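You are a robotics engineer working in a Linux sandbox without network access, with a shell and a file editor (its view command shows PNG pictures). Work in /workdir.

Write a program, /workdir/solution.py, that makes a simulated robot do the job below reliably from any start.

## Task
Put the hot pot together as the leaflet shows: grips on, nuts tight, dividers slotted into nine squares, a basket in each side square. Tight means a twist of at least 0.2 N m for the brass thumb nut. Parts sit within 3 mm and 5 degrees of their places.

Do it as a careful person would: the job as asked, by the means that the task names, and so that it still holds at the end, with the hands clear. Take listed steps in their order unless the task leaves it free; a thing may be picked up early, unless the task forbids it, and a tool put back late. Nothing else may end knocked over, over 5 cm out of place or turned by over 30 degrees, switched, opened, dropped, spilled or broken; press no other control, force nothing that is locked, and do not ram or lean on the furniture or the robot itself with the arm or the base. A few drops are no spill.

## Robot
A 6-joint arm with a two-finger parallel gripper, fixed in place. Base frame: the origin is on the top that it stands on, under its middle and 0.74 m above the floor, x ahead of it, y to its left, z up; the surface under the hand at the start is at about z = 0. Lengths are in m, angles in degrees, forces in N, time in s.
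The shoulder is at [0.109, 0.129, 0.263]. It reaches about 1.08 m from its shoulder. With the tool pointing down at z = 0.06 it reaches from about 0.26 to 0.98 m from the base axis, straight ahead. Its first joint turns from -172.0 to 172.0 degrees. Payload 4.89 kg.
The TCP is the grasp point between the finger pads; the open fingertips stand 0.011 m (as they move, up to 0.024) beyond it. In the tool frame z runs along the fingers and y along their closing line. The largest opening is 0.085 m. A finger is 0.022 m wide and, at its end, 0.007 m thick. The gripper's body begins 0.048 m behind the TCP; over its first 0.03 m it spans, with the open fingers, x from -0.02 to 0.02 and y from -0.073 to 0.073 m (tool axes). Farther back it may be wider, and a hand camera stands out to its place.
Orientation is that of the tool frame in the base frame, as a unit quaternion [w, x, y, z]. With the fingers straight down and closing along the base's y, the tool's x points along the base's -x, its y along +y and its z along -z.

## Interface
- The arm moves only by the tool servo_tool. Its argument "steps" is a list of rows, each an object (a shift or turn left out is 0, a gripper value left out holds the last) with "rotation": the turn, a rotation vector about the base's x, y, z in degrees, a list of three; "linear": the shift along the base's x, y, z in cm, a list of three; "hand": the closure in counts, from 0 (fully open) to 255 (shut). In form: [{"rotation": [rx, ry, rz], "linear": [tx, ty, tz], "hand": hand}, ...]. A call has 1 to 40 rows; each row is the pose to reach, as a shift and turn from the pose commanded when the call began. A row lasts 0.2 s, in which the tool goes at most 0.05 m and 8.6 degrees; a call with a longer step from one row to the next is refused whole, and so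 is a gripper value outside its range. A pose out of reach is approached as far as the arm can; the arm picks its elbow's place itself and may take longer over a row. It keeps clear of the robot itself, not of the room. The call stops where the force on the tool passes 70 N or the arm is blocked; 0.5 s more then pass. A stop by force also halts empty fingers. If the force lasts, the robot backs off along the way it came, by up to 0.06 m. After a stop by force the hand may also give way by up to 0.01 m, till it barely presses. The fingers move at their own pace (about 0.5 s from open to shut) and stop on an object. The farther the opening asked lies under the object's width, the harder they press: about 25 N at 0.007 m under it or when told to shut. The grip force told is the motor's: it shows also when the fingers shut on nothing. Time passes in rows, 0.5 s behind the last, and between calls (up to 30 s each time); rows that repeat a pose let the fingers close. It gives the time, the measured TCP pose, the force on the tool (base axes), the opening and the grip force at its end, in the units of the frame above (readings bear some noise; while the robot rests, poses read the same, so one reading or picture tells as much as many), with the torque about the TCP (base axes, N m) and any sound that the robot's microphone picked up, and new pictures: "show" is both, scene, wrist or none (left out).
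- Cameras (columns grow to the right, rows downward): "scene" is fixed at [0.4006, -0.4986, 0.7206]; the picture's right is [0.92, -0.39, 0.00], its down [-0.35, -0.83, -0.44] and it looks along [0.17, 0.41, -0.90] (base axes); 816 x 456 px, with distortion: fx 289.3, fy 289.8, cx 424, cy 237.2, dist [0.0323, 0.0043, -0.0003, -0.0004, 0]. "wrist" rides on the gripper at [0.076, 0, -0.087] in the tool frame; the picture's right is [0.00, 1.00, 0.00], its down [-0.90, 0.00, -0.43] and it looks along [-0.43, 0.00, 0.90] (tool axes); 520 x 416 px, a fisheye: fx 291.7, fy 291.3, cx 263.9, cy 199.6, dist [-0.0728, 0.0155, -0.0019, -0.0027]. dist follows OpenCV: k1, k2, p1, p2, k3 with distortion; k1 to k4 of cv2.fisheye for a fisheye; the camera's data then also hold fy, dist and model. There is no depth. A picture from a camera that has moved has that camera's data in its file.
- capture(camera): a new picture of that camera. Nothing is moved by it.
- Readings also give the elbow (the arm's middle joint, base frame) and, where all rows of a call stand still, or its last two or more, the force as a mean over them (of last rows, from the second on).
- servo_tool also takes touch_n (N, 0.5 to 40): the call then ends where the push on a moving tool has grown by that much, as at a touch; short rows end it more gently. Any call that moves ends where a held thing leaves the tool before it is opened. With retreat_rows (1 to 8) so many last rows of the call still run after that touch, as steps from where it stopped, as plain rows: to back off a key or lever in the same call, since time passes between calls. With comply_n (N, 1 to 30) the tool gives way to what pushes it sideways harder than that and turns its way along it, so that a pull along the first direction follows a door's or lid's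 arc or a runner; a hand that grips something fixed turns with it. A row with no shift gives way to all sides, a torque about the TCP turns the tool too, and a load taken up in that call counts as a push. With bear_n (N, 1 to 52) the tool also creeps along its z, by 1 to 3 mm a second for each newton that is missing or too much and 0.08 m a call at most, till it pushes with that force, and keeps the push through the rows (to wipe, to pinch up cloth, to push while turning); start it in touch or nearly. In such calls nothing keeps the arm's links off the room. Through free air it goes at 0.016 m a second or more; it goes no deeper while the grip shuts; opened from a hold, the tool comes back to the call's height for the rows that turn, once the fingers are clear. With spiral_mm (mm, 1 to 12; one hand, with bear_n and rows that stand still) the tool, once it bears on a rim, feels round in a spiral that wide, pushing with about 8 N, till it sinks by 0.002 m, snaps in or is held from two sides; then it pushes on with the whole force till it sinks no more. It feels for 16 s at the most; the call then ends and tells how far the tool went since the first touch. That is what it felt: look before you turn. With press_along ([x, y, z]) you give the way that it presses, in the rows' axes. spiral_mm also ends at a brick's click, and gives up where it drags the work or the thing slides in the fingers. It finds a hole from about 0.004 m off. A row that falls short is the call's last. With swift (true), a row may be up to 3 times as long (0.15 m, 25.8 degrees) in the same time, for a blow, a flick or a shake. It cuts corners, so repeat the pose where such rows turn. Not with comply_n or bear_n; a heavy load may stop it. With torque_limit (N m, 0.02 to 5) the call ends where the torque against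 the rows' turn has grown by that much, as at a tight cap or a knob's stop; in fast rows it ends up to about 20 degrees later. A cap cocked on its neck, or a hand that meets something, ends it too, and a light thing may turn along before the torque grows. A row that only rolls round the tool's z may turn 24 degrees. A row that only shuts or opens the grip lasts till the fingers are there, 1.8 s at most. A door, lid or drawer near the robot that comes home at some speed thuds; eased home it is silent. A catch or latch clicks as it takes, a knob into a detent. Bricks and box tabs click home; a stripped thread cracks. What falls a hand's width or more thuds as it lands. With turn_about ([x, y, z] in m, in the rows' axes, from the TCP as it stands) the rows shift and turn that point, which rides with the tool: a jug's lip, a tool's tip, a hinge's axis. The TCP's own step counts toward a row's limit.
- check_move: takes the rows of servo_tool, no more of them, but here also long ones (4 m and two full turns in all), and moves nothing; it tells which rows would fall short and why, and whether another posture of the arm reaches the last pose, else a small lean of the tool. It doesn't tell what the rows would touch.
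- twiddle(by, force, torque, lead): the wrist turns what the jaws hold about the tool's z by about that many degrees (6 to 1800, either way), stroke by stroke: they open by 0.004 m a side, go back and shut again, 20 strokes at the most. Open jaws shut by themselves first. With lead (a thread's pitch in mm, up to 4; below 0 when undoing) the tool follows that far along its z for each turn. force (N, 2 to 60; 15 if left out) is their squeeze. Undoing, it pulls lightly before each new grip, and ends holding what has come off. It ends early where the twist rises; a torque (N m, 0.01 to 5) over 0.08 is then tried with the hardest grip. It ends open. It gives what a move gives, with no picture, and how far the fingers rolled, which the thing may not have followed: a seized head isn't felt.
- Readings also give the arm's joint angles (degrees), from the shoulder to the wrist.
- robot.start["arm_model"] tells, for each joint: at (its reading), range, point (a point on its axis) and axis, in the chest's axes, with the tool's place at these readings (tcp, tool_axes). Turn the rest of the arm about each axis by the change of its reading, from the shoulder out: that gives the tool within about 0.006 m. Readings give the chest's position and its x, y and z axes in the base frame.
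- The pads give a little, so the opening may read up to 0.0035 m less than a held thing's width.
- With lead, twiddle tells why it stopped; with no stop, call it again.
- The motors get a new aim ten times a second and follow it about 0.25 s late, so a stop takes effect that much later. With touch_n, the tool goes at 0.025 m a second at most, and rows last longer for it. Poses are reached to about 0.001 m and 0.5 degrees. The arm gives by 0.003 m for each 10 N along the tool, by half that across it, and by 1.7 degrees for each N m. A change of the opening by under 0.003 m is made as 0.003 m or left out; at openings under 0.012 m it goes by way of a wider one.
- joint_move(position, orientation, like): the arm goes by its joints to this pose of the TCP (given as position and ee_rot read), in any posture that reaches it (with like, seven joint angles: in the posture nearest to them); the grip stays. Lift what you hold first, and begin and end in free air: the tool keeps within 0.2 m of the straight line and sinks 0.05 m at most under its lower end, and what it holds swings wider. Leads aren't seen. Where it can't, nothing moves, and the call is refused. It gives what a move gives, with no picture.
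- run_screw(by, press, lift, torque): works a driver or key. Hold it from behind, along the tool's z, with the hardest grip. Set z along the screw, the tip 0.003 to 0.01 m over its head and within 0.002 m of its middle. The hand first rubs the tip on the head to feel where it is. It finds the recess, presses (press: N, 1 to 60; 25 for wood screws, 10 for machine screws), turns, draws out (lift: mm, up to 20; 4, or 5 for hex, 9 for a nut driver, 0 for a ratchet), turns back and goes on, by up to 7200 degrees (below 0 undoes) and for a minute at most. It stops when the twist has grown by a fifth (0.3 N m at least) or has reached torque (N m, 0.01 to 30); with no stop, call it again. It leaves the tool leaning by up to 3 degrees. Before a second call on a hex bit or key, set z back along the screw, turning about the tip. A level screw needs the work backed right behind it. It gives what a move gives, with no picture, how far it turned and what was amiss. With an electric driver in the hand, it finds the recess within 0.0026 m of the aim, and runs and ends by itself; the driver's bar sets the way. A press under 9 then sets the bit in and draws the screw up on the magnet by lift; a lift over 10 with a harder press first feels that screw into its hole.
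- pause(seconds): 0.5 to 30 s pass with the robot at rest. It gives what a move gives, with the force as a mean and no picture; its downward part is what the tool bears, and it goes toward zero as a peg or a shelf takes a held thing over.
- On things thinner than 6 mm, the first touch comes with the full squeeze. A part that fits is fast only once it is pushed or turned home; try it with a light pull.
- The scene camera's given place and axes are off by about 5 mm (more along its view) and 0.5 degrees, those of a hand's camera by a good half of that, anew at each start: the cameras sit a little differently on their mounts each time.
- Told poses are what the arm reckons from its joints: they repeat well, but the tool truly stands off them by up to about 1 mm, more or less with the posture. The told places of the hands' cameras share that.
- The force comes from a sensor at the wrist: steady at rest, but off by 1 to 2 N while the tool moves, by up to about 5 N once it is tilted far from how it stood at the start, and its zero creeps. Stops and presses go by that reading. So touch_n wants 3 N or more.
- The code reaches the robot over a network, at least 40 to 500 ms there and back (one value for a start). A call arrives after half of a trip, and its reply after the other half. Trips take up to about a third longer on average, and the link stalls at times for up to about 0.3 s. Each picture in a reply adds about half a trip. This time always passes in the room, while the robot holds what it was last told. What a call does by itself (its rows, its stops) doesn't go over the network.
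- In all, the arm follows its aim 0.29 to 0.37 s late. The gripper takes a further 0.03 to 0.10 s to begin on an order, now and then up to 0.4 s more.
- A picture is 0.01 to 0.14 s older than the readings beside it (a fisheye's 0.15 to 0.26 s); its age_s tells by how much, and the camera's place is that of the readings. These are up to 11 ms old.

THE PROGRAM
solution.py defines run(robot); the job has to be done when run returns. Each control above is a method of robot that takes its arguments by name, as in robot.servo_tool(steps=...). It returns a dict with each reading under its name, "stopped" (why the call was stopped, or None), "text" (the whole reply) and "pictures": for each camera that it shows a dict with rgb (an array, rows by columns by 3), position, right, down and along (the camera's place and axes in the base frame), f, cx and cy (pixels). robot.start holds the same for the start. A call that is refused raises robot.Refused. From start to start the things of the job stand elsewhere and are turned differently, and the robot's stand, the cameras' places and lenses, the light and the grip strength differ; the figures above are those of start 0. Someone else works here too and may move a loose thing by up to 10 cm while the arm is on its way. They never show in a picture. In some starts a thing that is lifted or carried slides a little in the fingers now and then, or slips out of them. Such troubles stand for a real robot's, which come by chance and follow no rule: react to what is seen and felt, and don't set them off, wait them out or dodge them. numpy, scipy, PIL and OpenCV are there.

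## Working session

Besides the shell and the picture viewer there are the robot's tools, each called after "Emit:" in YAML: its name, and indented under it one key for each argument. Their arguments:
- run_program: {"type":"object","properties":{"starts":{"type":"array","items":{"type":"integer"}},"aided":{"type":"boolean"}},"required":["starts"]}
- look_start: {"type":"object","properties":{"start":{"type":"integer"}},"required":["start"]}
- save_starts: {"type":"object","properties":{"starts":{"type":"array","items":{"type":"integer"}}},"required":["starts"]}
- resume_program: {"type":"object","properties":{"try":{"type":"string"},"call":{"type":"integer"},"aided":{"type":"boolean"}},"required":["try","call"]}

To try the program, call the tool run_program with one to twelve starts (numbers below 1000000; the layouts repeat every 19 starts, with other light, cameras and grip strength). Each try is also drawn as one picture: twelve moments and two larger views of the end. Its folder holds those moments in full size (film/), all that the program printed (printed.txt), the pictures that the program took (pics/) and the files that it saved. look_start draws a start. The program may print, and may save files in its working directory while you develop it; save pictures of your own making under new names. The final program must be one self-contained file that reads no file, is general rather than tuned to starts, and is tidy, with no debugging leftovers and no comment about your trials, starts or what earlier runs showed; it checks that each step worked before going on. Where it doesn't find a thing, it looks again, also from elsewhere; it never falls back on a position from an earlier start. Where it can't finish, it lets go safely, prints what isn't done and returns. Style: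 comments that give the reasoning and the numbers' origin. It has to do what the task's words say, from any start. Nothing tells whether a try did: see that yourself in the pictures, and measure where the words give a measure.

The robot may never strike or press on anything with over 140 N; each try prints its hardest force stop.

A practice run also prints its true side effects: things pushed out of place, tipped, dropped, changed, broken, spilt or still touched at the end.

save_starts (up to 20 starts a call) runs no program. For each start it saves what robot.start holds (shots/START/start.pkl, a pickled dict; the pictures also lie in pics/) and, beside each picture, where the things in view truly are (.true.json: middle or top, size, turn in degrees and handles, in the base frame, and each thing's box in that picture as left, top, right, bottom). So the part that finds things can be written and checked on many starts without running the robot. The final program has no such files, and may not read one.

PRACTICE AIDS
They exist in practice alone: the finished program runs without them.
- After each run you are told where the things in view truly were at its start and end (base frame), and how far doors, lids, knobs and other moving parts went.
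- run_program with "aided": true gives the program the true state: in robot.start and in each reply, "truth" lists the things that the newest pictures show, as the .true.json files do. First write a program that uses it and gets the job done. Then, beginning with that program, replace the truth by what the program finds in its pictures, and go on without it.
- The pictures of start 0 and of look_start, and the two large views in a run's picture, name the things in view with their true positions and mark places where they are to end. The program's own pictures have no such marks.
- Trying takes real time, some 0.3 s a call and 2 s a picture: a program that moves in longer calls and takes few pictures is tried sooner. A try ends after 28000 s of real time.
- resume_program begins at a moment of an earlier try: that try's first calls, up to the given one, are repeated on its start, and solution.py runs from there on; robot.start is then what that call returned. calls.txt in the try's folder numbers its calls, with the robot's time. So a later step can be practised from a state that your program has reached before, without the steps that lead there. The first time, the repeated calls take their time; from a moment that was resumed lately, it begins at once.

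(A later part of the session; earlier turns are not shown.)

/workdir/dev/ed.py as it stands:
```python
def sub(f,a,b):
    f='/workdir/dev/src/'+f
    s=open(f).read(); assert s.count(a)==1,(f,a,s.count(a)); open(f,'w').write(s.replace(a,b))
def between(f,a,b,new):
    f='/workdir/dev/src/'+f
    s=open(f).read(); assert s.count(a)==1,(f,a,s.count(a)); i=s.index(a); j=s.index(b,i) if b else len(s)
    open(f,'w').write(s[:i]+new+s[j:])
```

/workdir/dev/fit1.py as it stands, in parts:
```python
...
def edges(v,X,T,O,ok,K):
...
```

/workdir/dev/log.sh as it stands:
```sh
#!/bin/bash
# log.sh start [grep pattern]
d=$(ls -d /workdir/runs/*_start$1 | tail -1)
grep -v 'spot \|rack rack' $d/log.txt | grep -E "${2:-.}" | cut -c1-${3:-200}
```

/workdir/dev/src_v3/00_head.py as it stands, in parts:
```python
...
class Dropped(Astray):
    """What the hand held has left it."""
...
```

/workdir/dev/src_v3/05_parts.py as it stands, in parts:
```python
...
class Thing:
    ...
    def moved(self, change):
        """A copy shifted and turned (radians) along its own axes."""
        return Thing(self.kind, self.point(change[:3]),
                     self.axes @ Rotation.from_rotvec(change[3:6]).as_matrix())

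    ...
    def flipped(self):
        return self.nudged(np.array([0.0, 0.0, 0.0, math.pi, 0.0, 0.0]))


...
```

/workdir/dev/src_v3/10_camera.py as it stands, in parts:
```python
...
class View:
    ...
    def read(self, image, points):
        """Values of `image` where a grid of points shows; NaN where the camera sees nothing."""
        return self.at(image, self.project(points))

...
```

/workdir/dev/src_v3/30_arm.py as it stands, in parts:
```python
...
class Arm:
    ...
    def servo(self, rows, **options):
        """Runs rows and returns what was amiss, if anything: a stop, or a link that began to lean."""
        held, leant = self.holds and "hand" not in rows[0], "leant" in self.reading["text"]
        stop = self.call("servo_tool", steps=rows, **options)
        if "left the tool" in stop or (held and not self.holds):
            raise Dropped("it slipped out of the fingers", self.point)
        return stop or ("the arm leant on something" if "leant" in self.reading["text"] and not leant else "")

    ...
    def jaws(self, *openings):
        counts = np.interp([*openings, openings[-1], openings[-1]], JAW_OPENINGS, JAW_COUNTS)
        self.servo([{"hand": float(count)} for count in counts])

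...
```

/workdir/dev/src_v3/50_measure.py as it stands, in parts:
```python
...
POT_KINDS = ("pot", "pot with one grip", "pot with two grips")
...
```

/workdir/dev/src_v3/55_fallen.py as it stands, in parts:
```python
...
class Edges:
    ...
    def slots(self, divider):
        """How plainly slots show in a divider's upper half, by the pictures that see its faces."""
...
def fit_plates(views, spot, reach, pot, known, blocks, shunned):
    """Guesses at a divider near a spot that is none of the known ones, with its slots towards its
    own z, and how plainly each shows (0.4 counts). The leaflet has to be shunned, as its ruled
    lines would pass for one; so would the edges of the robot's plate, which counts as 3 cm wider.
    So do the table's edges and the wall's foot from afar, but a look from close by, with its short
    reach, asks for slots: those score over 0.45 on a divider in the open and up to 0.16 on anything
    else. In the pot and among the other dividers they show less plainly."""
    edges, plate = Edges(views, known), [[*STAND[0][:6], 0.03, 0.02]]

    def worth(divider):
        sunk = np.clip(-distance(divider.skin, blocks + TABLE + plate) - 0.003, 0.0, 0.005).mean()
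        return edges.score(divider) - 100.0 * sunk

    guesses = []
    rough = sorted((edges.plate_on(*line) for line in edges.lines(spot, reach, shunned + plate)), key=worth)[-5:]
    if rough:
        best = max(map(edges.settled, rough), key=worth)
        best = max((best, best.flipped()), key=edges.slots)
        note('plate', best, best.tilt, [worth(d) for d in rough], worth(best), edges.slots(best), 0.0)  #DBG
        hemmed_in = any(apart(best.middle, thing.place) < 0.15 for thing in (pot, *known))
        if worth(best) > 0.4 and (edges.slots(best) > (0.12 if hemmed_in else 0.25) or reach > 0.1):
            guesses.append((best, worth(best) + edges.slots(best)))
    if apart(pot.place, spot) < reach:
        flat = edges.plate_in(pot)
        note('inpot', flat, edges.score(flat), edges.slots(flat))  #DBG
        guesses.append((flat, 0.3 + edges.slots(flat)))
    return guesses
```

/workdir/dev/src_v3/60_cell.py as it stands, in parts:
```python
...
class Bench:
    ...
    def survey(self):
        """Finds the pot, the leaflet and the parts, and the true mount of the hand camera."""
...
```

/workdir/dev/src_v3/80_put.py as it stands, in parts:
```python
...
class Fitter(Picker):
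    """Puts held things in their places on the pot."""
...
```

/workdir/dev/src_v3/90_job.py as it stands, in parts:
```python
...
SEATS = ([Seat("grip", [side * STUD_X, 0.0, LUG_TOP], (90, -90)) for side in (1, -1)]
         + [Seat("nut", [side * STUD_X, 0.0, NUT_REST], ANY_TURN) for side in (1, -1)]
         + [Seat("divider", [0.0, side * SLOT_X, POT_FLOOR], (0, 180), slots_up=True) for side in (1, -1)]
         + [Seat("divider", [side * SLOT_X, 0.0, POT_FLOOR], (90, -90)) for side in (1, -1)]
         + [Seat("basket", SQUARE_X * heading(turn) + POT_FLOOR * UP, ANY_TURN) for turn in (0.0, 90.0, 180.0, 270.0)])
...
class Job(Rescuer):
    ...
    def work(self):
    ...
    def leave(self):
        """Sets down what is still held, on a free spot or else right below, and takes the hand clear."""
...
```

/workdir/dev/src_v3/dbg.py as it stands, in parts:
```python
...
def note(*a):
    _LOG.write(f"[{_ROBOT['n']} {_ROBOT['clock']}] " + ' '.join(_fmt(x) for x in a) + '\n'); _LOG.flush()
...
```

```bash
cd /workdir/dev; cat > /tmp/e.py <<'E'
exec(open('ed.py').read())
sub('55_fallen.py','''        best = max((best, best.flipped()), key=edges.slots)
''','''        # In the pot, the guides' edges may be taken for its ends, 1 cm off; plain slots set that right.
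        ways_up, shifts = (best, best.flipped()), np.outer(np.linspace(-0.012, 0.012, 25), np.eye(6)[0])
        slid = max((divider.moved(shift) for divider in ways_up for shift in shifts), key=edges.slots)
        best = slid if edges.slots(slid) > 0.25 else max(ways_up, key=edges.slots)
''')
sub('55_fallen.py','and up to 0.16 on anything','and up to 0.18 on anything')
E
python /tmp/e.py; for f in t5 t6 t8 t9 t_state; do echo "--- $f"; cat src/$f.py; done; cat src/dbg.py | sed -n 20,68p
```

```text
--- t5
def restore(robot, mount, bias, pot, room, rack, filled, parts=()):
    j = Job(robot); j.arm.mount = np.r_[np.array(mount[:3]) * 1e-3, np.radians(mount[3:])]; j.arm.bias[:2] = np.array(bias) * 1e-3; j.arm.take(j.arm.reading)
    P = lambda kind, p: upright(kind, [p[0] * 1e-3, p[1] * 1e-3, 0], p[2])
    j.pot = P(POT_KINDS[min(2, filled)], pot); j.room = [P('leaflet', room[0]), P('wall', room[1])]; j.rack = P('rack', rack)
    j.filled = list(SEATS[:filled]); j.parts = [P(p[0], p[1:]) for p in parts]
    return j
def run(robot):
    j = restore(robot, [-0.02,-3.08,-0.29,0.071,-0.0018,-0.0688], [-0.39,-0.50], (542.3,-199.6,26.8), [(670,-30,45),(834.7,137.6,45.5)], (389,55,49), 7)
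    j.lost = j.arm.point * [1, 1, 0]
    j.arm.jaws(0.085)
    j.overview = j.look_round(j.pot.place + OVER_ALL * UP)
    j.update_parts(j.overview, j.pot.place, 0.62)
    del SEATS[8:]
    j.work()
--- t6
def run(robot):
    a = Arm(robot); rng = np.random.default_rng(1)
    res = {1.0: [], 0.7: [], 0.5: []}
    base = make_pose([0.5, 0.0, 0.35], a.pose[3])
    a.straight(base)
    for k in range(30):
        goal = base + np.r_[rng.uniform(-0.08, 0.08, 3) * [1, 1, 0.3], rng.uniform(-30, 30), rng.uniform(-20, 5), 0]
        gain = [1.0, 0.7, 0.5][k % 3]
        a.straight(goal); errs = []
        for i in range(6):
            o = a.offset_to(goal); errs.append(np.r_[o[:3] * 1e3, np.abs(o[3:]).max()])
            a.straight(a.pose + gain * o)
        res[gain].append(errs)
    for g, e in res.items():
        e = np.array(e); print(g); print(np.sqrt((e ** 2).mean(0)).round(2))
        print(e[0].round(2))
--- t8

def run(robot):
    j = Job(robot); j.survey()
    rng = np.random.default_rng(int(abs(j.arm.mount[0]) * 1e9))
    j.filled += SEATS[:4]
    class Kinds(list):
        def __getitem__(s, i): return 'pot'
    global POT_KINDS; POT_KINDS = Kinds()
    j.fill(SEATS[4]); seat = SEATS[5]
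    j.arm.jaws(0.085); j.fetch_divider(True, seat.on(j.pot))
    c = j.seat_costs(j.held, j.width + 0.012, seat.on(j.pot)).argmin()
    goal = raised(tool_pose(j.held, seat.on(j.pot)[c]), 0.09)
    goal[:3] += j.pot.axes[:, 1] * rng.uniform(0.02, 0.04); goal[3] += rng.uniform(-3, 3); goal[5] += rng.uniform(-25, 25); goal[2] -= 0.01
    j.travel([goal]); j.arm.jaws(0.03); j.held = None; note('INJECTED')
    j.mend(Dropped('x', j.arm.point))
    del SEATS[6:]
    try: j.work()
    except Trouble as t: print('Stopped', t); j.leave()
--- t9
def run(robot):
    arm = Arm(robot)
    a = to_polar(arm.pose)
    arm.follow(polar_path([a, a + [-0.03, -5, 0.12, 0, 0, 0], a + [-0.2, -50, 0.25, 0, 0, 0]]))
    robot.capture(camera="scene")
    print([t for t in arm.call and robot.capture(camera="scene")['truth'] if 'leaf' in t['name']])
--- t_state
def restore(robot, mount, bias, pot, room, rack, filled, parts=()):
    j = Job(robot); j.arm.mount = np.r_[np.array(mount[:3]) * 1e-3, np.radians(mount[3:])]; j.arm.bias[:2] = np.array(bias) * 1e-3; j.arm.take(j.arm.reading)
    P = lambda kind, p: upright(kind, [p[0] * 1e-3, p[1] * 1e-3, 0], p[2])
    j.pot = P(POT_KINDS[min(2, filled)], pot); j.room = [P('leaflet', room[0]), P('wall', room[1])]; j.rack = P('rack', rack)
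    j.filled = list(SEATS[:filled]); j.parts = [P(p[0], p[1:]) for p in parts]
    return j
def true_flat(j):
    return [(t['centre'], t['yaw'], t['tilt']) for t in j.arm.reading.get('truth', []) if t['name'] == 'divider' and 20 < t['tilt'] < 160]
            if r.get('stopped'): note('  STOP', name, r['stopped'].replace('the force on the tool changed by as much as was asked','touch').split('; the commanded')[0], r.get('position'), r.get('ft_force'), r.get('opening'))
            snd = [l for l in r['text'].split('\n') if 'sound' in l or 'heard' in l]
            if snd: note('  SOUND', snd)
            return r
        return g
_run = run
def run(robot):
    import pickle, time
    spy = _Spy(robot); t = time.process_time()
    try: _run(spy)
    finally:
        note('cpu', time.process_time() - t); pickle.dump(spy.calls, open('calls.pkl', 'wb'))

# practice only: let go of the load part way, to try the recovery
_INJ = {'left': None, 'plan': None, 'count': 0}
_close_on, _let_go = Picker.close_on, Fitter.let_go
def _close(s, grasp):
    _close_on(s, grasp)
    if _INJ['plan'] and grasp.thing.place[2] < 0.05:
        _INJ['left'] = _INJ['plan'](grasp.thing.kind)
        if _INJ['left'] is not None: note('ARMED', grasp.thing.kind, _INJ['left'])
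Picker.close_on = _close
_servo = Arm.servo
def _servo_inj(s, rows, **o):
    if _INJ['left'] is not None and ('touch_n' in o or 'hand' in rows[0]): _INJ['left'] = None
    if _INJ['left'] is not None and 'linear' in rows[0]:
        p = np.array([[0, 0, 0]] + [r['linear'] for r in rows]) / 100
        d = np.cumsum(np.linalg.norm(np.diff(p, axis=0), axis=1))
        if d[-1] > _INJ['left']:
            k = min(int(np.argmax(d > _INJ['left'])) + 1, len(rows) - 1); _INJ['left'] = None
            rows = [dict(r) for r in rows[:k + 2]]
            for r in rows[k:]: r['hand'] = float(np.interp(min(0.085, s.opening + 0.025), JAW_OPENINGS, JAW_COUNTS))
            with contextlib.suppress(Dropped): _servo(s, rows, **o)
            _servo(s, [{'hand': 255.0}] * 3)
            note('INJECTED', s.point)
            e = Dropped("it slipped out of the fingers", s.point); e.injected = True
            raise e
        _INJ['left'] -= d[-1]
    return _servo(s, rows, **o)
Arm.servo = _servo_inj

_measure = Rescuer.seat_under
def _dump(s, part, seats):
    import pickle
    T = lambda t: t and (t.kind, t.place.copy(), t.axes.copy())
    pickle.dump(dict(pot=T(s.pot), rack=T(s.rack), stray=T(s.stray), part=T(part), room=[T(t) for t in s.room], parts=[T(t) for t in s.parts],
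        racked=[T(t) for t in s.racked], filled=[SEATS.index(x) for x in s.filled], bias=s.arm.bias, misses=s.misses, n=len(s.overview)), open('state%d.pkl' % _ROBOT['n'], 'wb'))
    return _measure(s, part, seats)
Rescuer.seat_under = _dump
```

```bash
cd /workdir/dev; ./log.sh 116 '' 170 | grep -B34 -A8 'TROUBLE the divider does not go' | cut -c1-170; echo; ./log.sh 115 '' 170 | grep -B12 -A14 'TROUBLE the basket does not' | cut -c1-170
```

```text
[211 869.3] lowered 0.08648 (-0.2 0.3 -0.4)
[211 869.3] aside 0.4065
[216 881.7]   STOP servo_tool stopped in row 20: touch (0.4807 -0.2708 0.0859) (0.2 -0.4 1.6) 0
[216 881.7] lowered -0.03955 (0.2 -0.4 1.6)
[217 883.6] == divider False None
[223 897.2] pot pot with two grips[506.3,-242.1,0.1 yaw -221.31 tilt 0.0,0.0] 0.9973 [ 0.0108 -0.139   0.0817]
[226 903.6] divider divider[426.5,93.5,10.0 yaw 9.00 tilt 0.0,0.0] 0.5673
[226 903.6] divider divider[432.7,54.1,10.0 yaw 9.00 tilt 0.0,0.0] 0.8278
[226 903.6] divider divider[419.7,133.1,10.0 yaw 9.00 tilt 0.0,0.0] 0.6121
[226 903.6] dip (-0.01147 -0.03003)
[226 903.6] dip (-0.009235 0.04304)
[226 903.6] dip (0.7114 0.69)
[230 917.3] hover -0.125 0.9461
[230 917.3] dip (0.3901)
[236 929.8] shut 0.002 0.0019 15.2 [  0.42   0.13   0.07   8.78 -20.13   0.42] (-0.6 1.4 -0.5)
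[236 929.8] grasp divider[419.7,133.1,10.0 yaw 9.00 tilt 0.0,0.0] 0 -20
[239 936.8] pot pot with two grips[506.3,-242.1,0.0 yaw -221.42 tilt -0.0,0.0] 0.9918 [ 0.0262 -0.0097  0.0321]
[244 947.2]   STOP servo_tool stopped in row 15: touch (0.5344 -0.2177 0.1167) (0.2 0.5 -2.8) 0.0019
[244 947.2] lowered 56.09 (0.2 0.5 -2.8)
[245 948.9]   STOP servo_tool stopped in row 5: touch (0.5339 -0.2177 0.1108) (-0.3 0.9 -2.4) 0.0019
[245 948.9] lowered 50.19 (-0.3 0.9 -2.4)
[246 951.2]   STOP servo_tool stopped in row 8: touch (0.5346 -0.2179 0.1007) (-0.2 0.4 -2.6) 0.0019
[246 951.2] lowered 40.09 (-0.2 0.4 -2.6)
[249 956.8] pot pot with two grips[506.5,-242.1,0.1 yaw -221.27 tilt -0.0,0.0] 1 [ 0.2289 -0.0236  0.1236]
[251 960.7] pot pot with two grips[506.2,-242.3,0.1 yaw -221.48 tilt -0.0,0.0] 0.9918 [-0.2629 -0.1677  0.0766]
[256 973.3]   STOP servo_tool stopped in row 26: touch (0.5347 -0.2181 0.091) (-0.4 0.6 -1.1) 0.0019
[256 973.3] lowered 30.39 (-0.4 0.6 -1.1)
[257 974.6]   STOP servo_tool stopped in row 3: touch (0.5346 -0.218 0.091) (-0.5 1 0.2) 0.0019
[257 974.6] lowered 30.39 (-0.5 1 0.2)
[258 990.0]   STOP servo_tool stopped in row 5: it sank and bears again, or is held from two sides (0.5355 -0.2222 0.0569) (-0.5 0.3 -1.4) 0.0019
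[258 990.0] spiral [ 1.23 -4.05 -3.71] [ 2.46  7.94 -0.04]
[260 993.1]   STOP servo_tool stopped in row 4: touch (0.5351 -0.2223 0.0567) (-0.8 0.6 -1.7) 0.0019
[260 993.1] lowered -3.909 (-0.8 0.6 -1.7)
[260 993.1] aside 6.71
[261 995.2] TROUBLE the divider does not go into its place 
[261 995.2] == divider True None
[267 1009.3]   STOP servo_tool stopped in row 14: touch (0.4766 -0.5365 0.0532) (0.3 -0.4 -0.1) 0.0019
[267 1009.3] lowered -3.409 (0.3 -0.4 -0.1)
[267 1009.3] set down [  0.48  -0.54   0.05 -80.13 -20.33  -0.37] -3.409
[276 1023.9] shut 0.002 0.0019 14.7 [  0.48  -0.54   0.06 -80.48 -25.12   0.54] (-0.5 0.1 -1)
[276 1023.9] grasp divider[475.5,-531.8,0.0 yaw -80.25 tilt 0.0,0.0] 0 -25
[277 1025.1] anew 1.125 0.9223
[278 1027.3] == divider False None

[447 1498.6] hover basket[308.7,-945.7,0.1 yaw -224.99 tilt -0.0,-0.0] 0.9083 [-0.0282 -0.6565  0.051 ]
[453 1512.9] shut 0.0152 0.016 38.2 [  0.31  -0.94   0.1  134.68 -29.91   0.57] (-0.8 1 0.1)
[453 1512.9] grasp basket[308.7,-945.7,0.0 yaw 0.00 tilt 0.0,0.0] 135 -30
[454 1514.4] load basket 0 [0.6374 0.4614 0.3676] -0.0008894 0.7073
[454 1514.4] lift away 0.1422 0
[457 1522.3] pot pot with two grips[337.2,-550.9,-0.0 yaw 77.58 tilt 0.0,-0.0] 0.9677 [-0.1547  0.1637 -0.0117]
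[462 1539.0]   STOP servo_tool stopped in row 39: touch (0.4046 -0.5643 0.1079) (-0.7 0.3 0.3) 0.0156
[462 1539.0] lowered 0.01326 (-0.7 0.3 0.3)
[462 1539.0] aside 0.3003
[462 1539.0] foot [ 0.2393 -0.0418] -1.2
[465 1544.6] pot pot with two grips[337.3,-551.0,-0.0 yaw 77.42 tilt 0.0,-0.0] 1 [ 0.0729 -0.1296 -0.0106]
[465 1544.6] sits basket 1 [-2.51  1.15 -0.  ]
[465 1544.6] TROUBLE the basket does not sit in its place 
[465 1544.6] == basket True [ 0.4092 -0.5667  0.004 ]
[466 1546.8] == basket False [ 0.4092 -0.5667  0.004 ]
[469 1553.1] pot pot with two grips[337.3,-550.9,-0.1 yaw 77.76 tilt -0.0,-0.0] 0.9842 [ 0.0407  0.0564 -0.1389]
[477 1575.6] body basket[405.1,-569.8,7.0 yaw 0.02 tilt -0.9,-2.6] 2.745 4 ((-8 3) (45 179) (116 87) (130 86) (-3 3) (94 37))
[477 1575.6] body basket[549.7,-484.4,243.2 yaw -90.48 tilt -11.4,38.2] 135.9 2 ((145 5) (104 139) (97 136) (138 52) (128 43) (111 43))
[477 1575.6] near ((basket[405.1,-569.8,7.0 yaw 0.02 tilt -0.9,-2.6] 0.9219) (basket[549.7,-484.4,243.2 yaw -90.48 tilt -11.4,38.2] 0.2708))
[486 1606.0] body basket[409.6,-568.2,4.8 yaw 45.03 tilt 0.1,-2.7] 2.677 4 ((-16 2) (16 178) (116 89) (122 87) (-30 2) (-31 3))
[486 1606.0] near ((basket[409.6,-568.2,4.8 yaw 45.03 tilt 0.1,-2.7] 0.9688))
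[486 1606.0] located basket[409.6,-568.2,4.8 yaw 45.03 tilt 0.1,-2.7] 2.677
[488 1611.4] pot pot with two grips[337.1,-550.8,-0.1 yaw 77.83 tilt -0.0,-0.0] 0.9595 [-0.2667  0.1796 -0.0758]
[488 1611.4] sits basket 1 [-2.52  0.97 -0.01]
[488 1611.4] stage 0 1372 6
[492 1626.2] pinch [  0.41  -0.56   0.12 -14.94   2.36   1.27] 0.0152 [  0.    -0.   111.09]
[493 1628.2] shut 0.0152 0.016 38.1 [  0.41  -0.57   0.12 -14.45   2.35   1.2 ] (0.6 -0.5 1.3)
```

```bash
cd /workdir/dev; cat > src/t10.py <<'E'

def run(robot):
    j = Job(robot); j.survey()
    j.filled += SEATS[:4]
    class Kinds(list):
        def __getitem__(s, i): return 'pot'
    global POT_KINDS; POT_KINDS = Kinds()
    del SEATS[8:]
    done = set()
    lower = Fitter.lower
    def drop(s, seat, feel_round):
        k = len(s.filled)
        if k in done: return lower(s, seat, feel_round)
        done.add(k); s.arm.jaws(0.012); s.arm.servo([{}] * 3); note('INJECTED', k)
        raise Dropped('injected', s.arm.point)
    Fitter.lower = drop
    try: j.work()
    except Trouble as t: print('Stopped', t); j.leave()
E
./build.sh t10.py; cat build.sh
```

```text
2728 solution.py
#!/bin/bash
# build.sh [final | test-file]
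cd /workdir
if [ "$1" = final ]; then cat dev/src/[0-9][0-9]_*.py | grep -v '#DBG' > solution.py
elif [ -n "$1" ]; then cat dev/src/[0-9][0-9]_*.py dev/src/$1 dev/src/dbg.py > solution.py
else cat dev/src/[0-9][0-9]_*.py dev/src/dbg.py > solution.py; fi
python3 -m py_compile solution.py && wc -l solution.py
```

Emit:
run_program:
  starts: [1,5,9,12]

```text
start 1: the program ran to its end; ended at 2072 s after 807 calls; force stops 0; side effects: none; picture: runs/063_start1/film.png
truly, at the start (base frame, m): 
truly, at the end (base frame, m): hot pot middle [0.343, -0.553, 0.042], turned -101.0 degrees; divider middle [0.307, -0.546, 0.033], turned 79.0 degrees; divider middle [0.378, -0.56, 0.033], turned -101.0 degrees; divider middle [0.349, -0.517, 0.033], turned -11.0 degrees; divider middle [0.335, -0.588, 0.033], turned -11.0 degrees; dipping basket middle [0.116, -0.631, 0.055], turned 29.0 degrees; dipping basket middle [0.155, -0.87, 0.055], turned -3.0 degrees; dipping basket middle [0.244, -0.835, 0.055], turned -36.0 degrees; dipping basket middle [0.309, -0.946, 0.055], turned -179.0 degrees; wooden grip middle [0.507, -0.893, 0.007], turned 77.0 degrees; wooden grip middle [0.354, -0.848, 0.007], turned 36.0 degrees; brass thumb nut middle [0.122, -0.736, 0.007], turned -33.0 degrees; brass thumb nut middle [0.526, -0.783, 0.007], turned -94.0 degrees; leaflet middle [0.622, -0.431, 0.133], turned -90.0 degrees; divider rack middle [0.169, -0.267, 0.014], turned -142.0 degrees
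Setback: it slipped out of the fingers
Setback: it slipped out of the fingers
Setback: the jaws shut to 0.0 mm, which is no divider
Setback: injected
Setback: injected
Setback: injected
Setback: it slipped out of the fingers
Setback: the divider does not go into its place
Setback: injected
Setback: it slipped out of the fingers

start 5: the program ran to its end; ended at 1141 s after 430 calls; force stops 0; side effects: none; picture: runs/063_start5/film.png
truly, at the start (base frame, m): hot pot middle [0.541, -0.202, 0.042], turned 27.0 degrees; divider middle [0.344, 0.094, 0.039], turned 50.0 degrees; divider middle [0.374, 0.068, 0.039], turned 50.0 degrees; divider middle [0.404, 0.042, 0.039], turned 50.0 degrees; divider middle [0.435, 0.016, 0.039], turned 50.0 degrees; dipping basket middle [0.643, -0.389, 0.055], turned 133.0 degrees; dipping basket middle [0.871, -0.219, 0.055], turned -169.0 degrees; dipping basket middle [0.549, -0.556, 0.055], turned 23.0 degrees; dipping basket middle [0.671, -0.493, 0.055], turned -6.0 degrees; wooden grip middle [0.893, -0.333, 0.007], turned -90.0 degrees; wooden grip middle [0.773, -0.312, 0.007], turned 123.0 degrees; brass thumb nut middle [0.791, -0.522, 0.007], turned -145.0 degrees; brass thumb nut middle [0.692, -0.338, 0.007], turned 13.0 degrees
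truly, at the end (base frame, m): hot pot middle [0.54, -0.186, 0.042], turned 28.0 degrees; divider middle [0.524, -0.154, 0.033], turned 28.0 degrees; divider middle [0.558, -0.218, 0.033], turned 28.0 degrees; divider middle [0.572, -0.169, 0.033], turned -63.0 degrees; divider middle [0.51, -0.203, 0.033], turned 117.0 degrees; dipping basket middle [0.643, -0.389, 0.055], turned 133.0 degrees; dipping basket middle [0.871, -0.219, 0.055], turned -169.0 degrees; dipping basket middle [0.549, -0.556, 0.055], turned 23.0 degrees; dipping basket middle [0.671, -0.493, 0.055], turned -6.0 degrees; wooden grip middle [0.893, -0.333, 0.007], turned -90.0 degrees; wooden grip middle [0.773, -0.312, 0.007], turned 123.0 degrees; brass thumb nut middle [0.791, -0.522, 0.007], turned -145.0 degrees; brass thumb nut middle [0.692, -0.338, 0.007], turned 13.0 degrees; leaflet middle [0.741, 0.037, 0.133], turned -46.0 degrees; divider rack middle [0.39, 0.055, 0.014], turned -41.0 degrees
Setback: injected
Setback: injected
Setback: injected
Setback: injected

start 9: the program ran to its end; ended at 2027 s after 655 calls; force stops 0; side effects: none; picture: runs/063_start9/film.png
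truly, at the start (base frame, m): hot pot middle [0.532, -0.15, 0.042], turned -40.0 degrees; divider middle [0.316, 0.155, 0.039], turned 43.0 degrees; divider middle [0.344, 0.126, 0.039], turned 43.0 degrees; divider middle [0.371, 0.097, 0.039], turned 43.0 degrees; divider middle [0.399, 0.068, 0.039], turned 43.0 degrees; dipping basket middle [0.74, -0.397, 0.055], turned -170.0 degrees; dipping basket middle [0.671, -0.476, 0.055], turned -138.0 degrees; dipping basket middle [0.974, -0.349, 0.055], turned 170.0 degrees; dipping basket middle [0.816, -0.457, 0.055], turned 142.0 degrees; wooden grip middle [0.408, -0.305, 0.007], turned -92.0 degrees; wooden grip middle [0.651, -0.333, 0.007], turned 131.0 degrees; brass thumb nut middle [0.752, -0.231, 0.007], turned 129.0 degrees; brass thumb nut middle [0.938, -0.476, 0.007], turned -110.0 degrees
truly, at the end (base frame, m): hot pot middle [0.531, -0.15, 0.042], turned -40.0 degrees; divider middle [0.555, -0.124, 0.033], turned -40.0 degrees; divider middle [0.508, -0.179, 0.033], turned -40.0 degrees; divider middle [0.504, -0.128, 0.033], turned 50.0 degrees; divider middle [0.404, 0.061, 0.039], turned 43.0 degrees; dipping basket middle [0.74, -0.397, 0.055], turned -170.0 degrees; dipping basket middle [0.671, -0.476, 0.055], turned -138.0 degrees; dipping basket middle [0.974, -0.349, 0.055], turned 170.0 degrees; dipping basket middle [0.816, -0.457, 0.055], turned 142.0 degrees; wooden grip middle [0.408, -0.305, 0.007], turned -92.0 degrees; wooden grip middle [0.651, -0.333, 0.007], turned 131.0 degrees; brass thumb nut middle [0.752, -0.231, 0.007], turned 129.0 degrees; brass thumb nut middle [0.938, -0.476, 0.007], turned -110.0 degrees; leaflet middle [0.748, 0.004, 0.133], turned -45.0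 degrees; divider rack middle [0.363, 0.105, 0.014], turned -47.0 degrees
Setback: it slipped out of the fingers
Setback: injected
Setback: injected
Setback: injected
Setback: the jaws shut to 0.0 mm, which is no divider
Setback: the hand cannot get at the divider where it lies
Setback: the hand cannot get at the divider where it lies
Setback: the hand cannot get at the divider where it lies
Setback: the hand cannot get at the divider where it lies
Setback: the hand cannot get at the divider where it lies
Setback: the hand cannot get at the divider where it lies
Setback: the hand cannot get at the divider where it lies
Stopped too many setbacks

start 12: the program ran to its end; ended at 3895 s after 1355 calls; force stops 0; side effects: none; picture: runs/063_start12/film.png
truly, at the start (base frame, m): 
truly, at the end (base frame, m): hot pot middle [0.288, -0.411, 0.042], turned 17.0 degrees; divider middle [0.278, -0.377, 0.033], turned 18.0 degrees; divider middle [0.299, -0.446, 0.033], turned 18.0 degrees; divider middle [0.322, -0.4, 0.033], turned -73.0 degrees; divider middle [0.255, -0.422, 0.033], turned -74.0 degrees; dipping basket middle [0.253, -0.637, 0.055], turned 22.0 degrees; dipping basket middle [0.128, -0.712, 0.055], turned 165.0 degrees; dipping basket middle [0.415, -0.909, 0.055], turned 44.0 degrees; dipping basket middle [0.432, -0.631, 0.055], turned 34.0 degrees; wooden grip middle [0.434, -0.768, 0.007], turned -135.0 degrees; wooden grip middle [0.335, -0.791, 0.007], turned -130.0 degrees; brass thumb nut middle [0.172, -0.788, 0.007], turned -76.0 degrees; brass thumb nut middle [0.215, -0.87, 0.007], turned 108.0 degrees; leaflet middle [0.611, -0.457, 0.133], turned -92.0 degrees
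Setback: injected
Setback: injected
Setback: injected
Setback: the hand cannot get at the divider where it lies
Setback: the hand cannot get at the divider where it lies
Setback: injected
Setback: the hand cannot get at the divider where it lies
Setback: the divider is nowhere to be seen
Setback: no divider stands in the rack
Setback: the jaws shut to 0.0 mm, which is no divider
Setback: the hand cannot get at the divider where it lies
Setback: the divider is nowhere to be seen
Setback: no divider stands in the rack
Setback: the divider is nowhere to be seen
Stopped too many setbacks
```

```bash
cd /workdir/dev; ./log.sh 9 'TROUBLE|INJ|plate|located|stage|pinch|dragged|set down|lift ' 150 | cut -c1-150 | tail -42
```

```text
[419 1229.2] plate divider[147.6,590.0,41.1 yaw -134.66 tilt 0.7,-38.0] 138.5 (0.3934 0.4021 0.4167 0.425 0.4414) 0.4508 0.2739 0
[419 1229.2] located divider[120.9,617.6,-2.4 yaw 45.34 tilt 0.7,38.0] 41.5
[419 1229.2] stage 0 624 6
[427 1254.8] pinch [  0.15   0.59   0.05  44.75   0.66 -41.5 ] 0.002 [ 0.    0.   68.02]
[428 1256.6] TROUBLE the jaws shut to 0.0 mm, which is no divider 
[443 1304.0] plate divider[96.8,517.7,60.5 yaw 45.09 tilt -0.1,-44.4] 50.86 (0.4084 0.4192 0.4204 0.4464 0.4686) 0.4779 0.01481 0
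[451 1326.2] plate divider[257.4,503.7,48.6 yaw 45.00 tilt -0.3,-26.2] 152.8 (0.4589 0.4717 0.4861 0.5392 0.54) 0.565 0.003614 0
[461 1359.4] plate divider[270.6,487.6,55.3 yaw 45.31 tilt 0.1,-3.9] 176.1 (0.3936 0.402 0.4067 0.4463 0.5382) 0.5445 0.1094 0
[471 1392.3] plate divider[499.3,-127.9,8.0 yaw -131.43 tilt 1.8,1.4] 2.232 (0.3814 0.3967 0.3985 0.4223 0.4755) 0.4782 -0.09361 0
[480 1421.9] plate divider[506.9,-247.4,42.8 yaw -184.52 tilt 27.8,2.0] 29.17 (0.2986 0.3051 0.306 0.3106 0.3196) 0.3328 0.05176 0
[489 1451.5] plate divider[568.5,-111.3,111.1 yaw -66.48 tilt -32.5,46.9] 95.02 (0.3109 0.3208 0.3232 0.3923 0.429) 0.4756 -6.614e-05 0
[497 1474.9] plate divider[503.6,-128.2,3.6 yaw 50.38 tilt -0.0,-1.4] 1.414 (0.3985 0.4083 0.4248 0.4507 0.5144) 0.5548 -0.06085 0
[497 1474.9] located divider[550.2,-128.0,5.0 yaw -26.87 tilt 0.0,-57.3] 90
[497 1474.9] TROUBLE the hand cannot get at the divider where it lies 
[509 1519.6] plate divider[503.2,-128.7,2.2 yaw 49.82 tilt -0.1,0.9] 0.8627 (0.4568 0.46 0.4637 0.5671 0.5916) 0.634 0.00609 0
[509 1519.6] located divider[550.0,-130.6,5.0 yaw -32.48 tilt 0.0,-57.3] 90
[509 1519.6] TROUBLE the hand cannot get at the divider where it lies 
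[521 1575.2] plate divider[503.5,-128.0,2.0 yaw -130.14 tilt 0.1,-0.9] 0.9155 (0.5195 0.5402 0.5577 0.5844 0.5898) 0.6257 0.05115 0
[530 1603.2] plate divider[503.3,-128.0,0.6 yaw 49.94 tilt 0.2,1.2] 1.231 (0.4812 0.5007 0.509 0.5197 0.6728) 0.6896 -0.01602 0
[538 1625.3] plate divider[503.0,-128.1,3.3 yaw 50.09 tilt 0.1,-0.9] 0.9013 (0.4196 0.4832 0.4989 0.547 0.6533) 0.6683 0.01815 0
[538 1625.3] located divider[511.4,-174.3,5.0 yaw -216.27 tilt 0.0,-57.3] 90
[538 1625.3] TROUBLE the hand cannot get at the divider where it lies 
[550 1670.8] plate divider[503.3,-128.7,2.1 yaw 49.82 tilt -0.1,0.8] 0.8121 (0.471 0.5403 0.5686 0.5998 0.6144) 0.6389 0.05797 0
[559 1698.9] plate divider[503.3,-127.7,0.6 yaw -130.06 tilt -0.1,-1.5] 1.504 (0.3681 0.3699 0.5392 0.5492 0.6177) 0.6957 -0.03536 0
[568 1727.2] plate divider[502.8,-128.2,3.6 yaw -129.92 tilt 0.1,1.0] 0.97 (0.5288 0.5304 0.5873 0.613 0.624) 0.6532 0.02153 0
[568 1727.2] located divider[551.1,-128.9,5.0 yaw -32.48 tilt 0.0,-57.3] 90
[568 1727.2] TROUBLE the hand cannot get at the divider where it lies 
[579 1766.6] plate divider[503.6,-128.1,2.4 yaw -129.99 tilt 0.3,-1.0] 1.096 (0.4736 0.481 0.5386 0.605 0.6256) 0.6431 0.06704 0
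[588 1796.2] plate divider[506.7,-126.5,1.1 yaw -129.33 tilt 0.0,2.0] 2.02 (0.4168 0.4686 0.5369 0.5495 0.5937) 0.6411 0.01279 0
[597 1824.5] plate divider[503.7,-128.4,3.0 yaw 49.89 tilt -0.1,-1.7] 1.679 (0.459 0.5222 0.5585 0.5623 0.6697) 0.6756 0.03532 0
[597 1824.5] located divider[552.5,-127.6,5.0 yaw -32.48 tilt 0.0,-57.3] 90
[597 1824.5] TROUBLE the hand cannot get at the divider where it lies 
[609 1881.4] plate divider[503.7,-128.1,2.2 yaw 49.89 tilt -0.2,1.0] 1.036 (0.4983 0.5116 0.5243 0.5905 0.6229) 0.6401 0.05275 0
[617 1903.5] plate divider[503.2,-127.7,0.6 yaw 49.87 tilt -0.1,1.5] 1.544 (0.5209 0.5388 0.5408 0.5633 0.6541) 0.6883 0.03247 0
[626 1931.9] plate divider[502.8,-127.9,3.3 yaw 49.96 tilt 0.2,-0.7] 0.712 (0.4002 0.4574 0.481 0.4868 0.6262) 0.6372 0.01928 0
[626 1931.9] located divider[512.0,-174.1,5.0 yaw -216.27 tilt 0.0,-57.3] 90
[626 1931.9] TROUBLE the hand cannot get at the divider where it lies 
[638 1977.0] plate divider[503.6,-127.9,2.1 yaw 49.92 tilt -0.1,1.0] 1.045 (0.4611 0.4976 0.542 0.589 0.6025) 0.6375 0.05153 0
[647 2004.8] plate divider[503.5,-127.4,0.3 yaw 50.00 tilt 0.2,1.5] 1.496 (0.3497 0.4724 0.5249 0.5545 0.6464) 0.6855 0.02166 0
[655 2027.0] plate divider[503.4,-128.4,3.4 yaw -130.09 tilt -0.1,1.4] 1.44 (0.4867 0.5173 0.5397 0.5944 0.6069) 0.6469 -0.009267 0
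[655 2027.0] located divider[549.8,-130.3,5.0 yaw -32.48 tilt 0.0,-57.3] 90
[655 2027.0] TROUBLE the hand cannot get at the divider where it lies 
```

```bash
cd /workdir/dev; ./log.sh 12 'TROUBLE|INJ|located|stage|pinch|dragged|set down|lift |lowered' 130 | cut -c1-130 | head -70
```

```text
[52 118.6] INJECTED 4
[52 118.6] TROUBLE injected 
[83 203.5] located divider[286.9,-376.6,2.4 yaw -164.51 tilt 0.3,1.0] 1.082
[86 214.9] lowered -0.6396 (-0.2 0.2 1)
[114 273.3] INJECTED 5
[114 273.3] TROUBLE injected 
[136 329.4] located divider[308.2,-445.1,1.4 yaw -163.94 tilt -0.1,0.4] 0.3843
[139 340.8] lowered -0.3396 (0.1 0.2 1)
[167 397.9] INJECTED 6
[167 397.9] TROUBLE injected 
[197 475.5] located divider[305.0,-439.2,5.0 yaw -168.21 tilt 0.0,-57.3] 90
[197 475.5] TROUBLE the hand cannot get at the divider where it lies 
[235 590.0] located divider[304.9,-439.2,5.0 yaw -168.21 tilt 0.0,-57.3] 90
[235 590.0] TROUBLE the hand cannot get at the divider where it lies 
[273 704.3] located divider[332.2,-401.6,60.5 yaw -253.01 tilt 0.0,-0.4] 179.6
[273 704.3] stage 2 233 8
[281 736.7] pinch [  0.33  -0.4    0.07 -73.12  15.01  -0.43] 0.002 [-1.55  0.   10.22]
[282 738.3] lift [-12.   0.  16.]
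[290 761.0] lowered -1.578 (0.1 -1.9 -2.7)
[290 761.0] set down [  0.56   0.03   0.05 -20.24   0.73 -53.73] -1.578
[307 803.2] located divider[570.4,88.7,1.6 yaw -186.69 tilt -0.0,-57.3] 89.63
[307 803.2] stage 1 9 3
[317 831.8] pinch [  0.56   0.06   0.02 351.95 -12.     0.  ] 0.058 [-10.79  29.    17.84]
[318 834.0] lift [ 0.  0. 20.]
[326 857.6] lowered -1.296 (-0.2 0.2 0.8)
[326 857.6] set down [  0.34  -0.5    0.09  32.48 -12.14  -0.19] -1.296
[343 895.3] located divider[329.5,-473.8,71.3 yaw 27.13 tilt -0.1,-57.3] 90.56
[343 895.3] stage 0 147 4
[351 918.0] pinch [  0.41  -0.5    0.08  32.32   0.05 -60.56] 0.002 [50.    0.   68.02]
[352 919.5] lift [ 0.  0. 20.]
[360 942.7] lowered 0.8832 (-1.2 -0.5 0.7)
[360 942.7] set down [ 0.61  0.1   0.07 20.15  0.09  0.13] 0.8832
[380 985.2] lowered 0.2937 (0.4 0 0.5)
[385 997.8] lowered -0.7396 (-0.4 0.6 0.7)
[412 1061.3] INJECTED 7
[412 1061.3] TROUBLE injected 
[566 1514.8] located divider[300.8,-1065.4,42.8 yaw -180.20 tilt -0.2,34.9] 142.4
[566 1514.8] TROUBLE the hand cannot get at the divider where it lies 
[717 1980.3] TROUBLE the divider is nowhere to be seen 
[735 2029.8] TROUBLE no divider stands in the rack 
[812 2262.7] located divider[509.2,-517.0,62.0 yaw 87.96 tilt -0.7,-3.1] 176.8
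[812 2262.7] stage 2 356 7
[820 2290.2] pinch [  0.51  -0.52   0.08 -92.    -0.71  -3.1 ] 0.002 [ 0.    0.   13.02]
[821 2291.8] TROUBLE the jaws shut to 0.0 mm, which is no divider 
[986 2782.0] located divider[306.1,-1065.4,43.2 yaw -180.26 tilt -1.0,34.8] 142.6
[986 2782.0] TROUBLE the hand cannot get at the divider where it lies 
[1142 3259.7] TROUBLE the divider is nowhere to be seen 
[1163 3327.1] TROUBLE no divider stands in the rack 
[1355 3894.8] TROUBLE the divider is nowhere to be seen 
```

```bash
cd /workdir/dev; ./log.sh 12 ' plate ' 170 | grep -E '^\[(189|197|227|235|265|273|4[0-9][0-9]|566|812|986) ' | cut -c1-170; for s in 1 5 9; do echo == $s; ./log.sh $s 'INJ|located|TROUBLE' 110 | head -24; done; ls ../runs/063_start*/state*
```

```text
[189 454.7] plate divider[332.2,-400.8,3.2 yaw -73.13 tilt 0.1,-0.5] 0.545 (0.3584 0.4197 0.4348 0.5209 0.5705) 0.589 0.0928 0
[197 475.5] plate divider[332.9,-401.6,2.5 yaw -73.13 tilt -0.2,2.0] 1.967 (0.4254 0.4273 0.513 0.5379 0.579) 0.6147 0.1151 0
[227 569.2] plate divider[332.4,-400.7,2.8 yaw -72.90 tilt 0.7,-0.1] 0.6878 (0.3641 0.4012 0.4306 0.5493 0.5699) 0.5806 0.1053 0
[235 590.0] plate divider[332.7,-401.5,2.3 yaw -73.07 tilt -0.1,0.4] 0.3591 (0.3637 0.4487 0.5275 0.5969 0.635) 0.6614 0.112 0
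[265 683.5] plate divider[332.4,-400.5,3.1 yaw -253.39 tilt -0.1,0.2] 0.2105 (0.3692 0.3865 0.418 0.5547 0.5792) 0.5857 0.08395 0
[273 704.3] plate divider[332.6,-401.5,2.5 yaw -73.01 tilt 0.0,0.4] 0.4154 (0.4167 0.478 0.5079 0.586 0.6481) 0.6679 0.1317 0
[425 1091.5] plate divider[255.9,-423.3,58.6 yaw -253.92 tilt -0.8,0.1] 179.2 (0.4667 0.495 0.4963 0.5264 0.5957) 0.6171 -0.05451 0
[434 1117.7] plate divider[255.9,-421.4,3.1 yaw -73.65 tilt 0.0,2.8] 2.765 (0.4024 0.4123 0.4162 0.5861 0.5927) 0.6122 0.0699 0
[442 1139.3] plate divider[380.2,-324.3,25.2 yaw -193.10 tilt -34.4,2.8] 36.99 (0.2781 0.2781 0.2788 0.28 0.2813) 0.2936 0.01998 0
[452 1174.5] plate divider[-116.1,-303.3,-5.8 yaw 89.70 tilt -6.9,33.1] 36.15 (0.345 0.3743 0.3757 0.379 0.4126) 0.4027 -0.003412 0
[462 1207.2] plate divider[-78.5,-491.3,43.0 yaw -90.19 tilt -0.2,-35.1] 142.2 (0.3972 0.4091 0.4194 0.429 0.4372) 0.4463 0.00499 0
[471 1231.9] plate divider[-69.5,-351.1,32.6 yaw -90.10 tilt 0.1,-44.8] 128.5 (0.3624 0.3721 0.3742 0.385 0.4127) 0.4271 0.005255 0
[479 1253.5] plate divider[268.0,-293.1,64.9 yaw -202.28 tilt 32.1,-44.7] 106.2 (0.2982 0.312 0.3599 0.3694 0.4547) 0.4912 -0.0007013 0
[489 1284.1] plate divider[288.7,-290.5,79.0 yaw 26.75 tilt -12.3,12.7] 162 (0.2725 0.2732 0.2739 0.2822 0.283) 0.302 0.004893 0
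[498 1310.8] plate divider[500.2,-560.4,36.7 yaw -91.63 tilt 0.8,19.1] 19.52 (0.2968 0.3004 0.3262 0.409 0.4329) 0.4469 0.0008453 0
[566 1514.8] plate divider[300.5,-1100.7,-3.2 yaw -0.20 tilt -0.2,-34.9] 37.55 (0.3978 0.3987 0.4012 0.4015 0.4216) 0.4371 0.2699 0
[812 2262.7] plate divider[512.4,-516.4,4.1 yaw -92.04 tilt -0.7,3.1] 3.177 (0.4131 0.416 0.4522 0.481 0.5262) 0.6182 0.2851 0
[986 2782.0] plate divider[304.7,-1100.6,-2.9 yaw -0.26 tilt -1.0,-34.8] 37.38 (0.3717 0.3748 0.4048 0.4164 0.4182) 0.4166 0.2974 0
== 1
[44 105.7] TROUBLE it slipped out of the fingers 
[67 170.8] located divider[268.5,-182.5,8.3 yaw -178.40 tilt -0.3,-1.3] 1.358
[87 218.8] TROUBLE it slipped out of the fingers 
[109 277.5] located divider[337.7,-508.0,44.1 yaw -157.42 tilt -21.4,52.9] 85.37
[119 304.8] TROUBLE the jaws shut to 0.0 mm, which is no divider 
[134 341.9] located divider[342.9,-522.2,41.5 yaw 14.76 tilt 19.9,-53.6] 85.63
[168 428.4] located divider[267.9,-574.8,71.8 yaw -230.06 tilt -0.0,-57.3] 89.89
[203 507.9] INJECTED 4
[203 507.9] TROUBLE injected 
[224 560.9] located divider[303.1,-544.2,3.2 yaw -102.64 tilt 0.3,0.7] 0.7257
[255 632.6] INJECTED 5
[255 632.6] TROUBLE injected 
[276 685.5] located divider[373.2,-559.8,2.4 yaw -103.13 tilt 0.1,0.6] 0.5645
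[307 755.6] INJECTED 6
[307 755.6] TROUBLE injected 
[329 814.5] located divider[346.1,-516.1,61.4 yaw -11.72 tilt -0.1,0.1] 179.8
[364 913.7] located divider[520.8,-103.2,2.2 yaw -44.09 tilt 0.1,57.3] 90.18
[379 961.4] TROUBLE it slipped out of the fingers 
[400 1014.2] located divider[293.1,-567.0,71.8 yaw -15.86 tilt 0.2,57.3] 89.85
[434 1097.5] located divider[267.1,-588.6,71.7 yaw -74.42 tilt -0.0,-57.3] 90.35
[504 1286.1] TROUBLE the divider does not go into its place 
[562 1410.3] INJECTED 7
[562 1410.3] TROUBLE injected 
[601 1519.9] located divider[327.5,-600.7,59.1 yaw -11.12 tilt 0.0,0.5] 179.5
== 5
[60 155.4] INJECTED 4
[60 155.4] TROUBLE injected 
[82 217.0] located divider[525.5,-170.8,3.4 yaw -152.88 tilt -0.0,1.9] 1.92
[113 289.7] INJECTED 5
[113 289.7] TROUBLE injected 
[135 351.1] located divider[557.6,-235.0,2.3 yaw -151.72 tilt 0.8,-0.9] 1.179
[166 425.1] INJECTED 6
[166 425.1] TROUBLE injected 
[187 480.7] located divider[574.6,-186.7,61.6 yaw -63.01 tilt 0.3,-0.2] 179.7
[224 583.4] located divider[346.8,-476.0,1.5 yaw -249.87 tilt 0.0,-57.3] 90.26
[259 671.9] located divider[577.4,-252.7,71.8 yaw -155.35 tilt 0.0,-57.3] 89.66
[329 837.6] INJECTED 7
[329 837.6] TROUBLE injected 
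[420 1113.1] located divider[512.4,-206.0,2.4 yaw -63.57 tilt 0.9,1.9] 2.102
== 9
[56 151.6] TROUBLE it slipped out of the fingers 
[79 223.9] located divider[318.9,152.5,11.1 yaw -136.77 tilt 0.3,-3.0] 2.987
[106 288.5] INJECTED 4
[106 288.5] TROUBLE injected 
[128 350.2] located divider[509.0,-178.4,2.2 yaw -40.73 tilt 0.4,1.2] 1.301
[159 427.8] INJECTED 5
[159 427.8] TROUBLE injected 
[180 483.1] located divider[554.4,-124.5,2.4 yaw -219.77 tilt 0.7,-0.1] 0.7209
[210 557.6] INJECTED 6
[210 557.6] TROUBLE injected 
[419 1229.2] located divider[120.9,617.6,-2.4 yaw 45.34 tilt 0.7,38.0] 41.5
[428 1256.6] TROUBLE the jaws shut to 0.0 mm, which is no divider 
[497 1474.9] located divider[550.2,-128.0,5.0 yaw -26.87 tilt 0.0,-57.3] 90
[497 1474.9] TROUBLE the hand cannot get at the divider where it lies 
[509 1519.6] located divider[550.0,-130.6,5.0 yaw -32.48 tilt 0.0,-57.3] 90
[509 1519.6] TROUBLE the hand cannot get at the divider where it lies 
[538 1625.3] located divider[511.4,-174.3,5.0 yaw -216.27 tilt 0.0,-57.3] 90
[538 1625.3] TROUBLE the hand cannot get at the divider where it lies 
[568 1727.2] located divider[551.1,-128.9,5.0 yaw -32.48 tilt 0.0,-57.3] 90
[568 1727.2] TROUBLE the hand cannot get at the divider where it lies 
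[597 1824.5] located divider[552.5,-127.6,5.0 yaw -32.48 tilt 0.0,-57.3] 90
[597 1824.5] TROUBLE the hand cannot get at the divider where it lies 
[626 1931.9] located divider[512.0,-174.1,5.0 yaw -216.27 tilt 0.0,-57.3] 90
[626 1931.9] TROUBLE the hand cannot get at the divider where it lies 
../runs/063_start1/state109.pkl
../runs/063_start1/state134.pkl
../runs/063_start1/state168.pkl
../runs/063_start1/state224.pkl
../runs/063_start1/state276.pkl
../runs/063_start1/state329.pkl
../runs/063_start1/state364.pkl
../runs/063_start1/state400.pkl
../runs/063_start1/state434.pkl
../runs/063_start1/state601.pkl
../runs/063_start1/state636.pkl
../runs/063_start1/state67.pkl
../runs/063_start1/state671.pkl
../runs/063_start1/state697.pkl
../runs/063_start1/state722.pkl
../runs/063_start1/state757.pkl
../runs/063_start12/state136.pkl
../runs/063_start12/state197.pkl
../runs/063_start12/state235.pkl
../runs/063_start12/state273.pkl
../runs/063_start12/state307.pkl
../runs/063_start12/state343.pkl
../runs/063_start12/state566.pkl
../runs/063_start12/state812.pkl
../runs/063_start12/state83.pkl
../runs/063_start12/state986.pkl
../runs/063_start5/state135.pkl
../runs/063_start5/state187.pkl
../runs/063_start5/state224.pkl
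../runs/063_start5/state259.pkl
../runs/063_start5/state420.pkl
../runs/063_start5/state82.pkl
../runs/063_start9/state128.pkl
../runs/063_start9/state180.pkl
../runs/063_start9/state419.pkl
../runs/063_start9/state497.pkl
../runs/063_start9/state509.pkl
../runs/063_start9/state538.pkl
../runs/063_start9/state568.pkl
../runs/063_start9/state597.pkl
../runs/063_start9/state626.pkl
../runs/063_start9/state655.pkl
../runs/063_start9/state79.pkl
```

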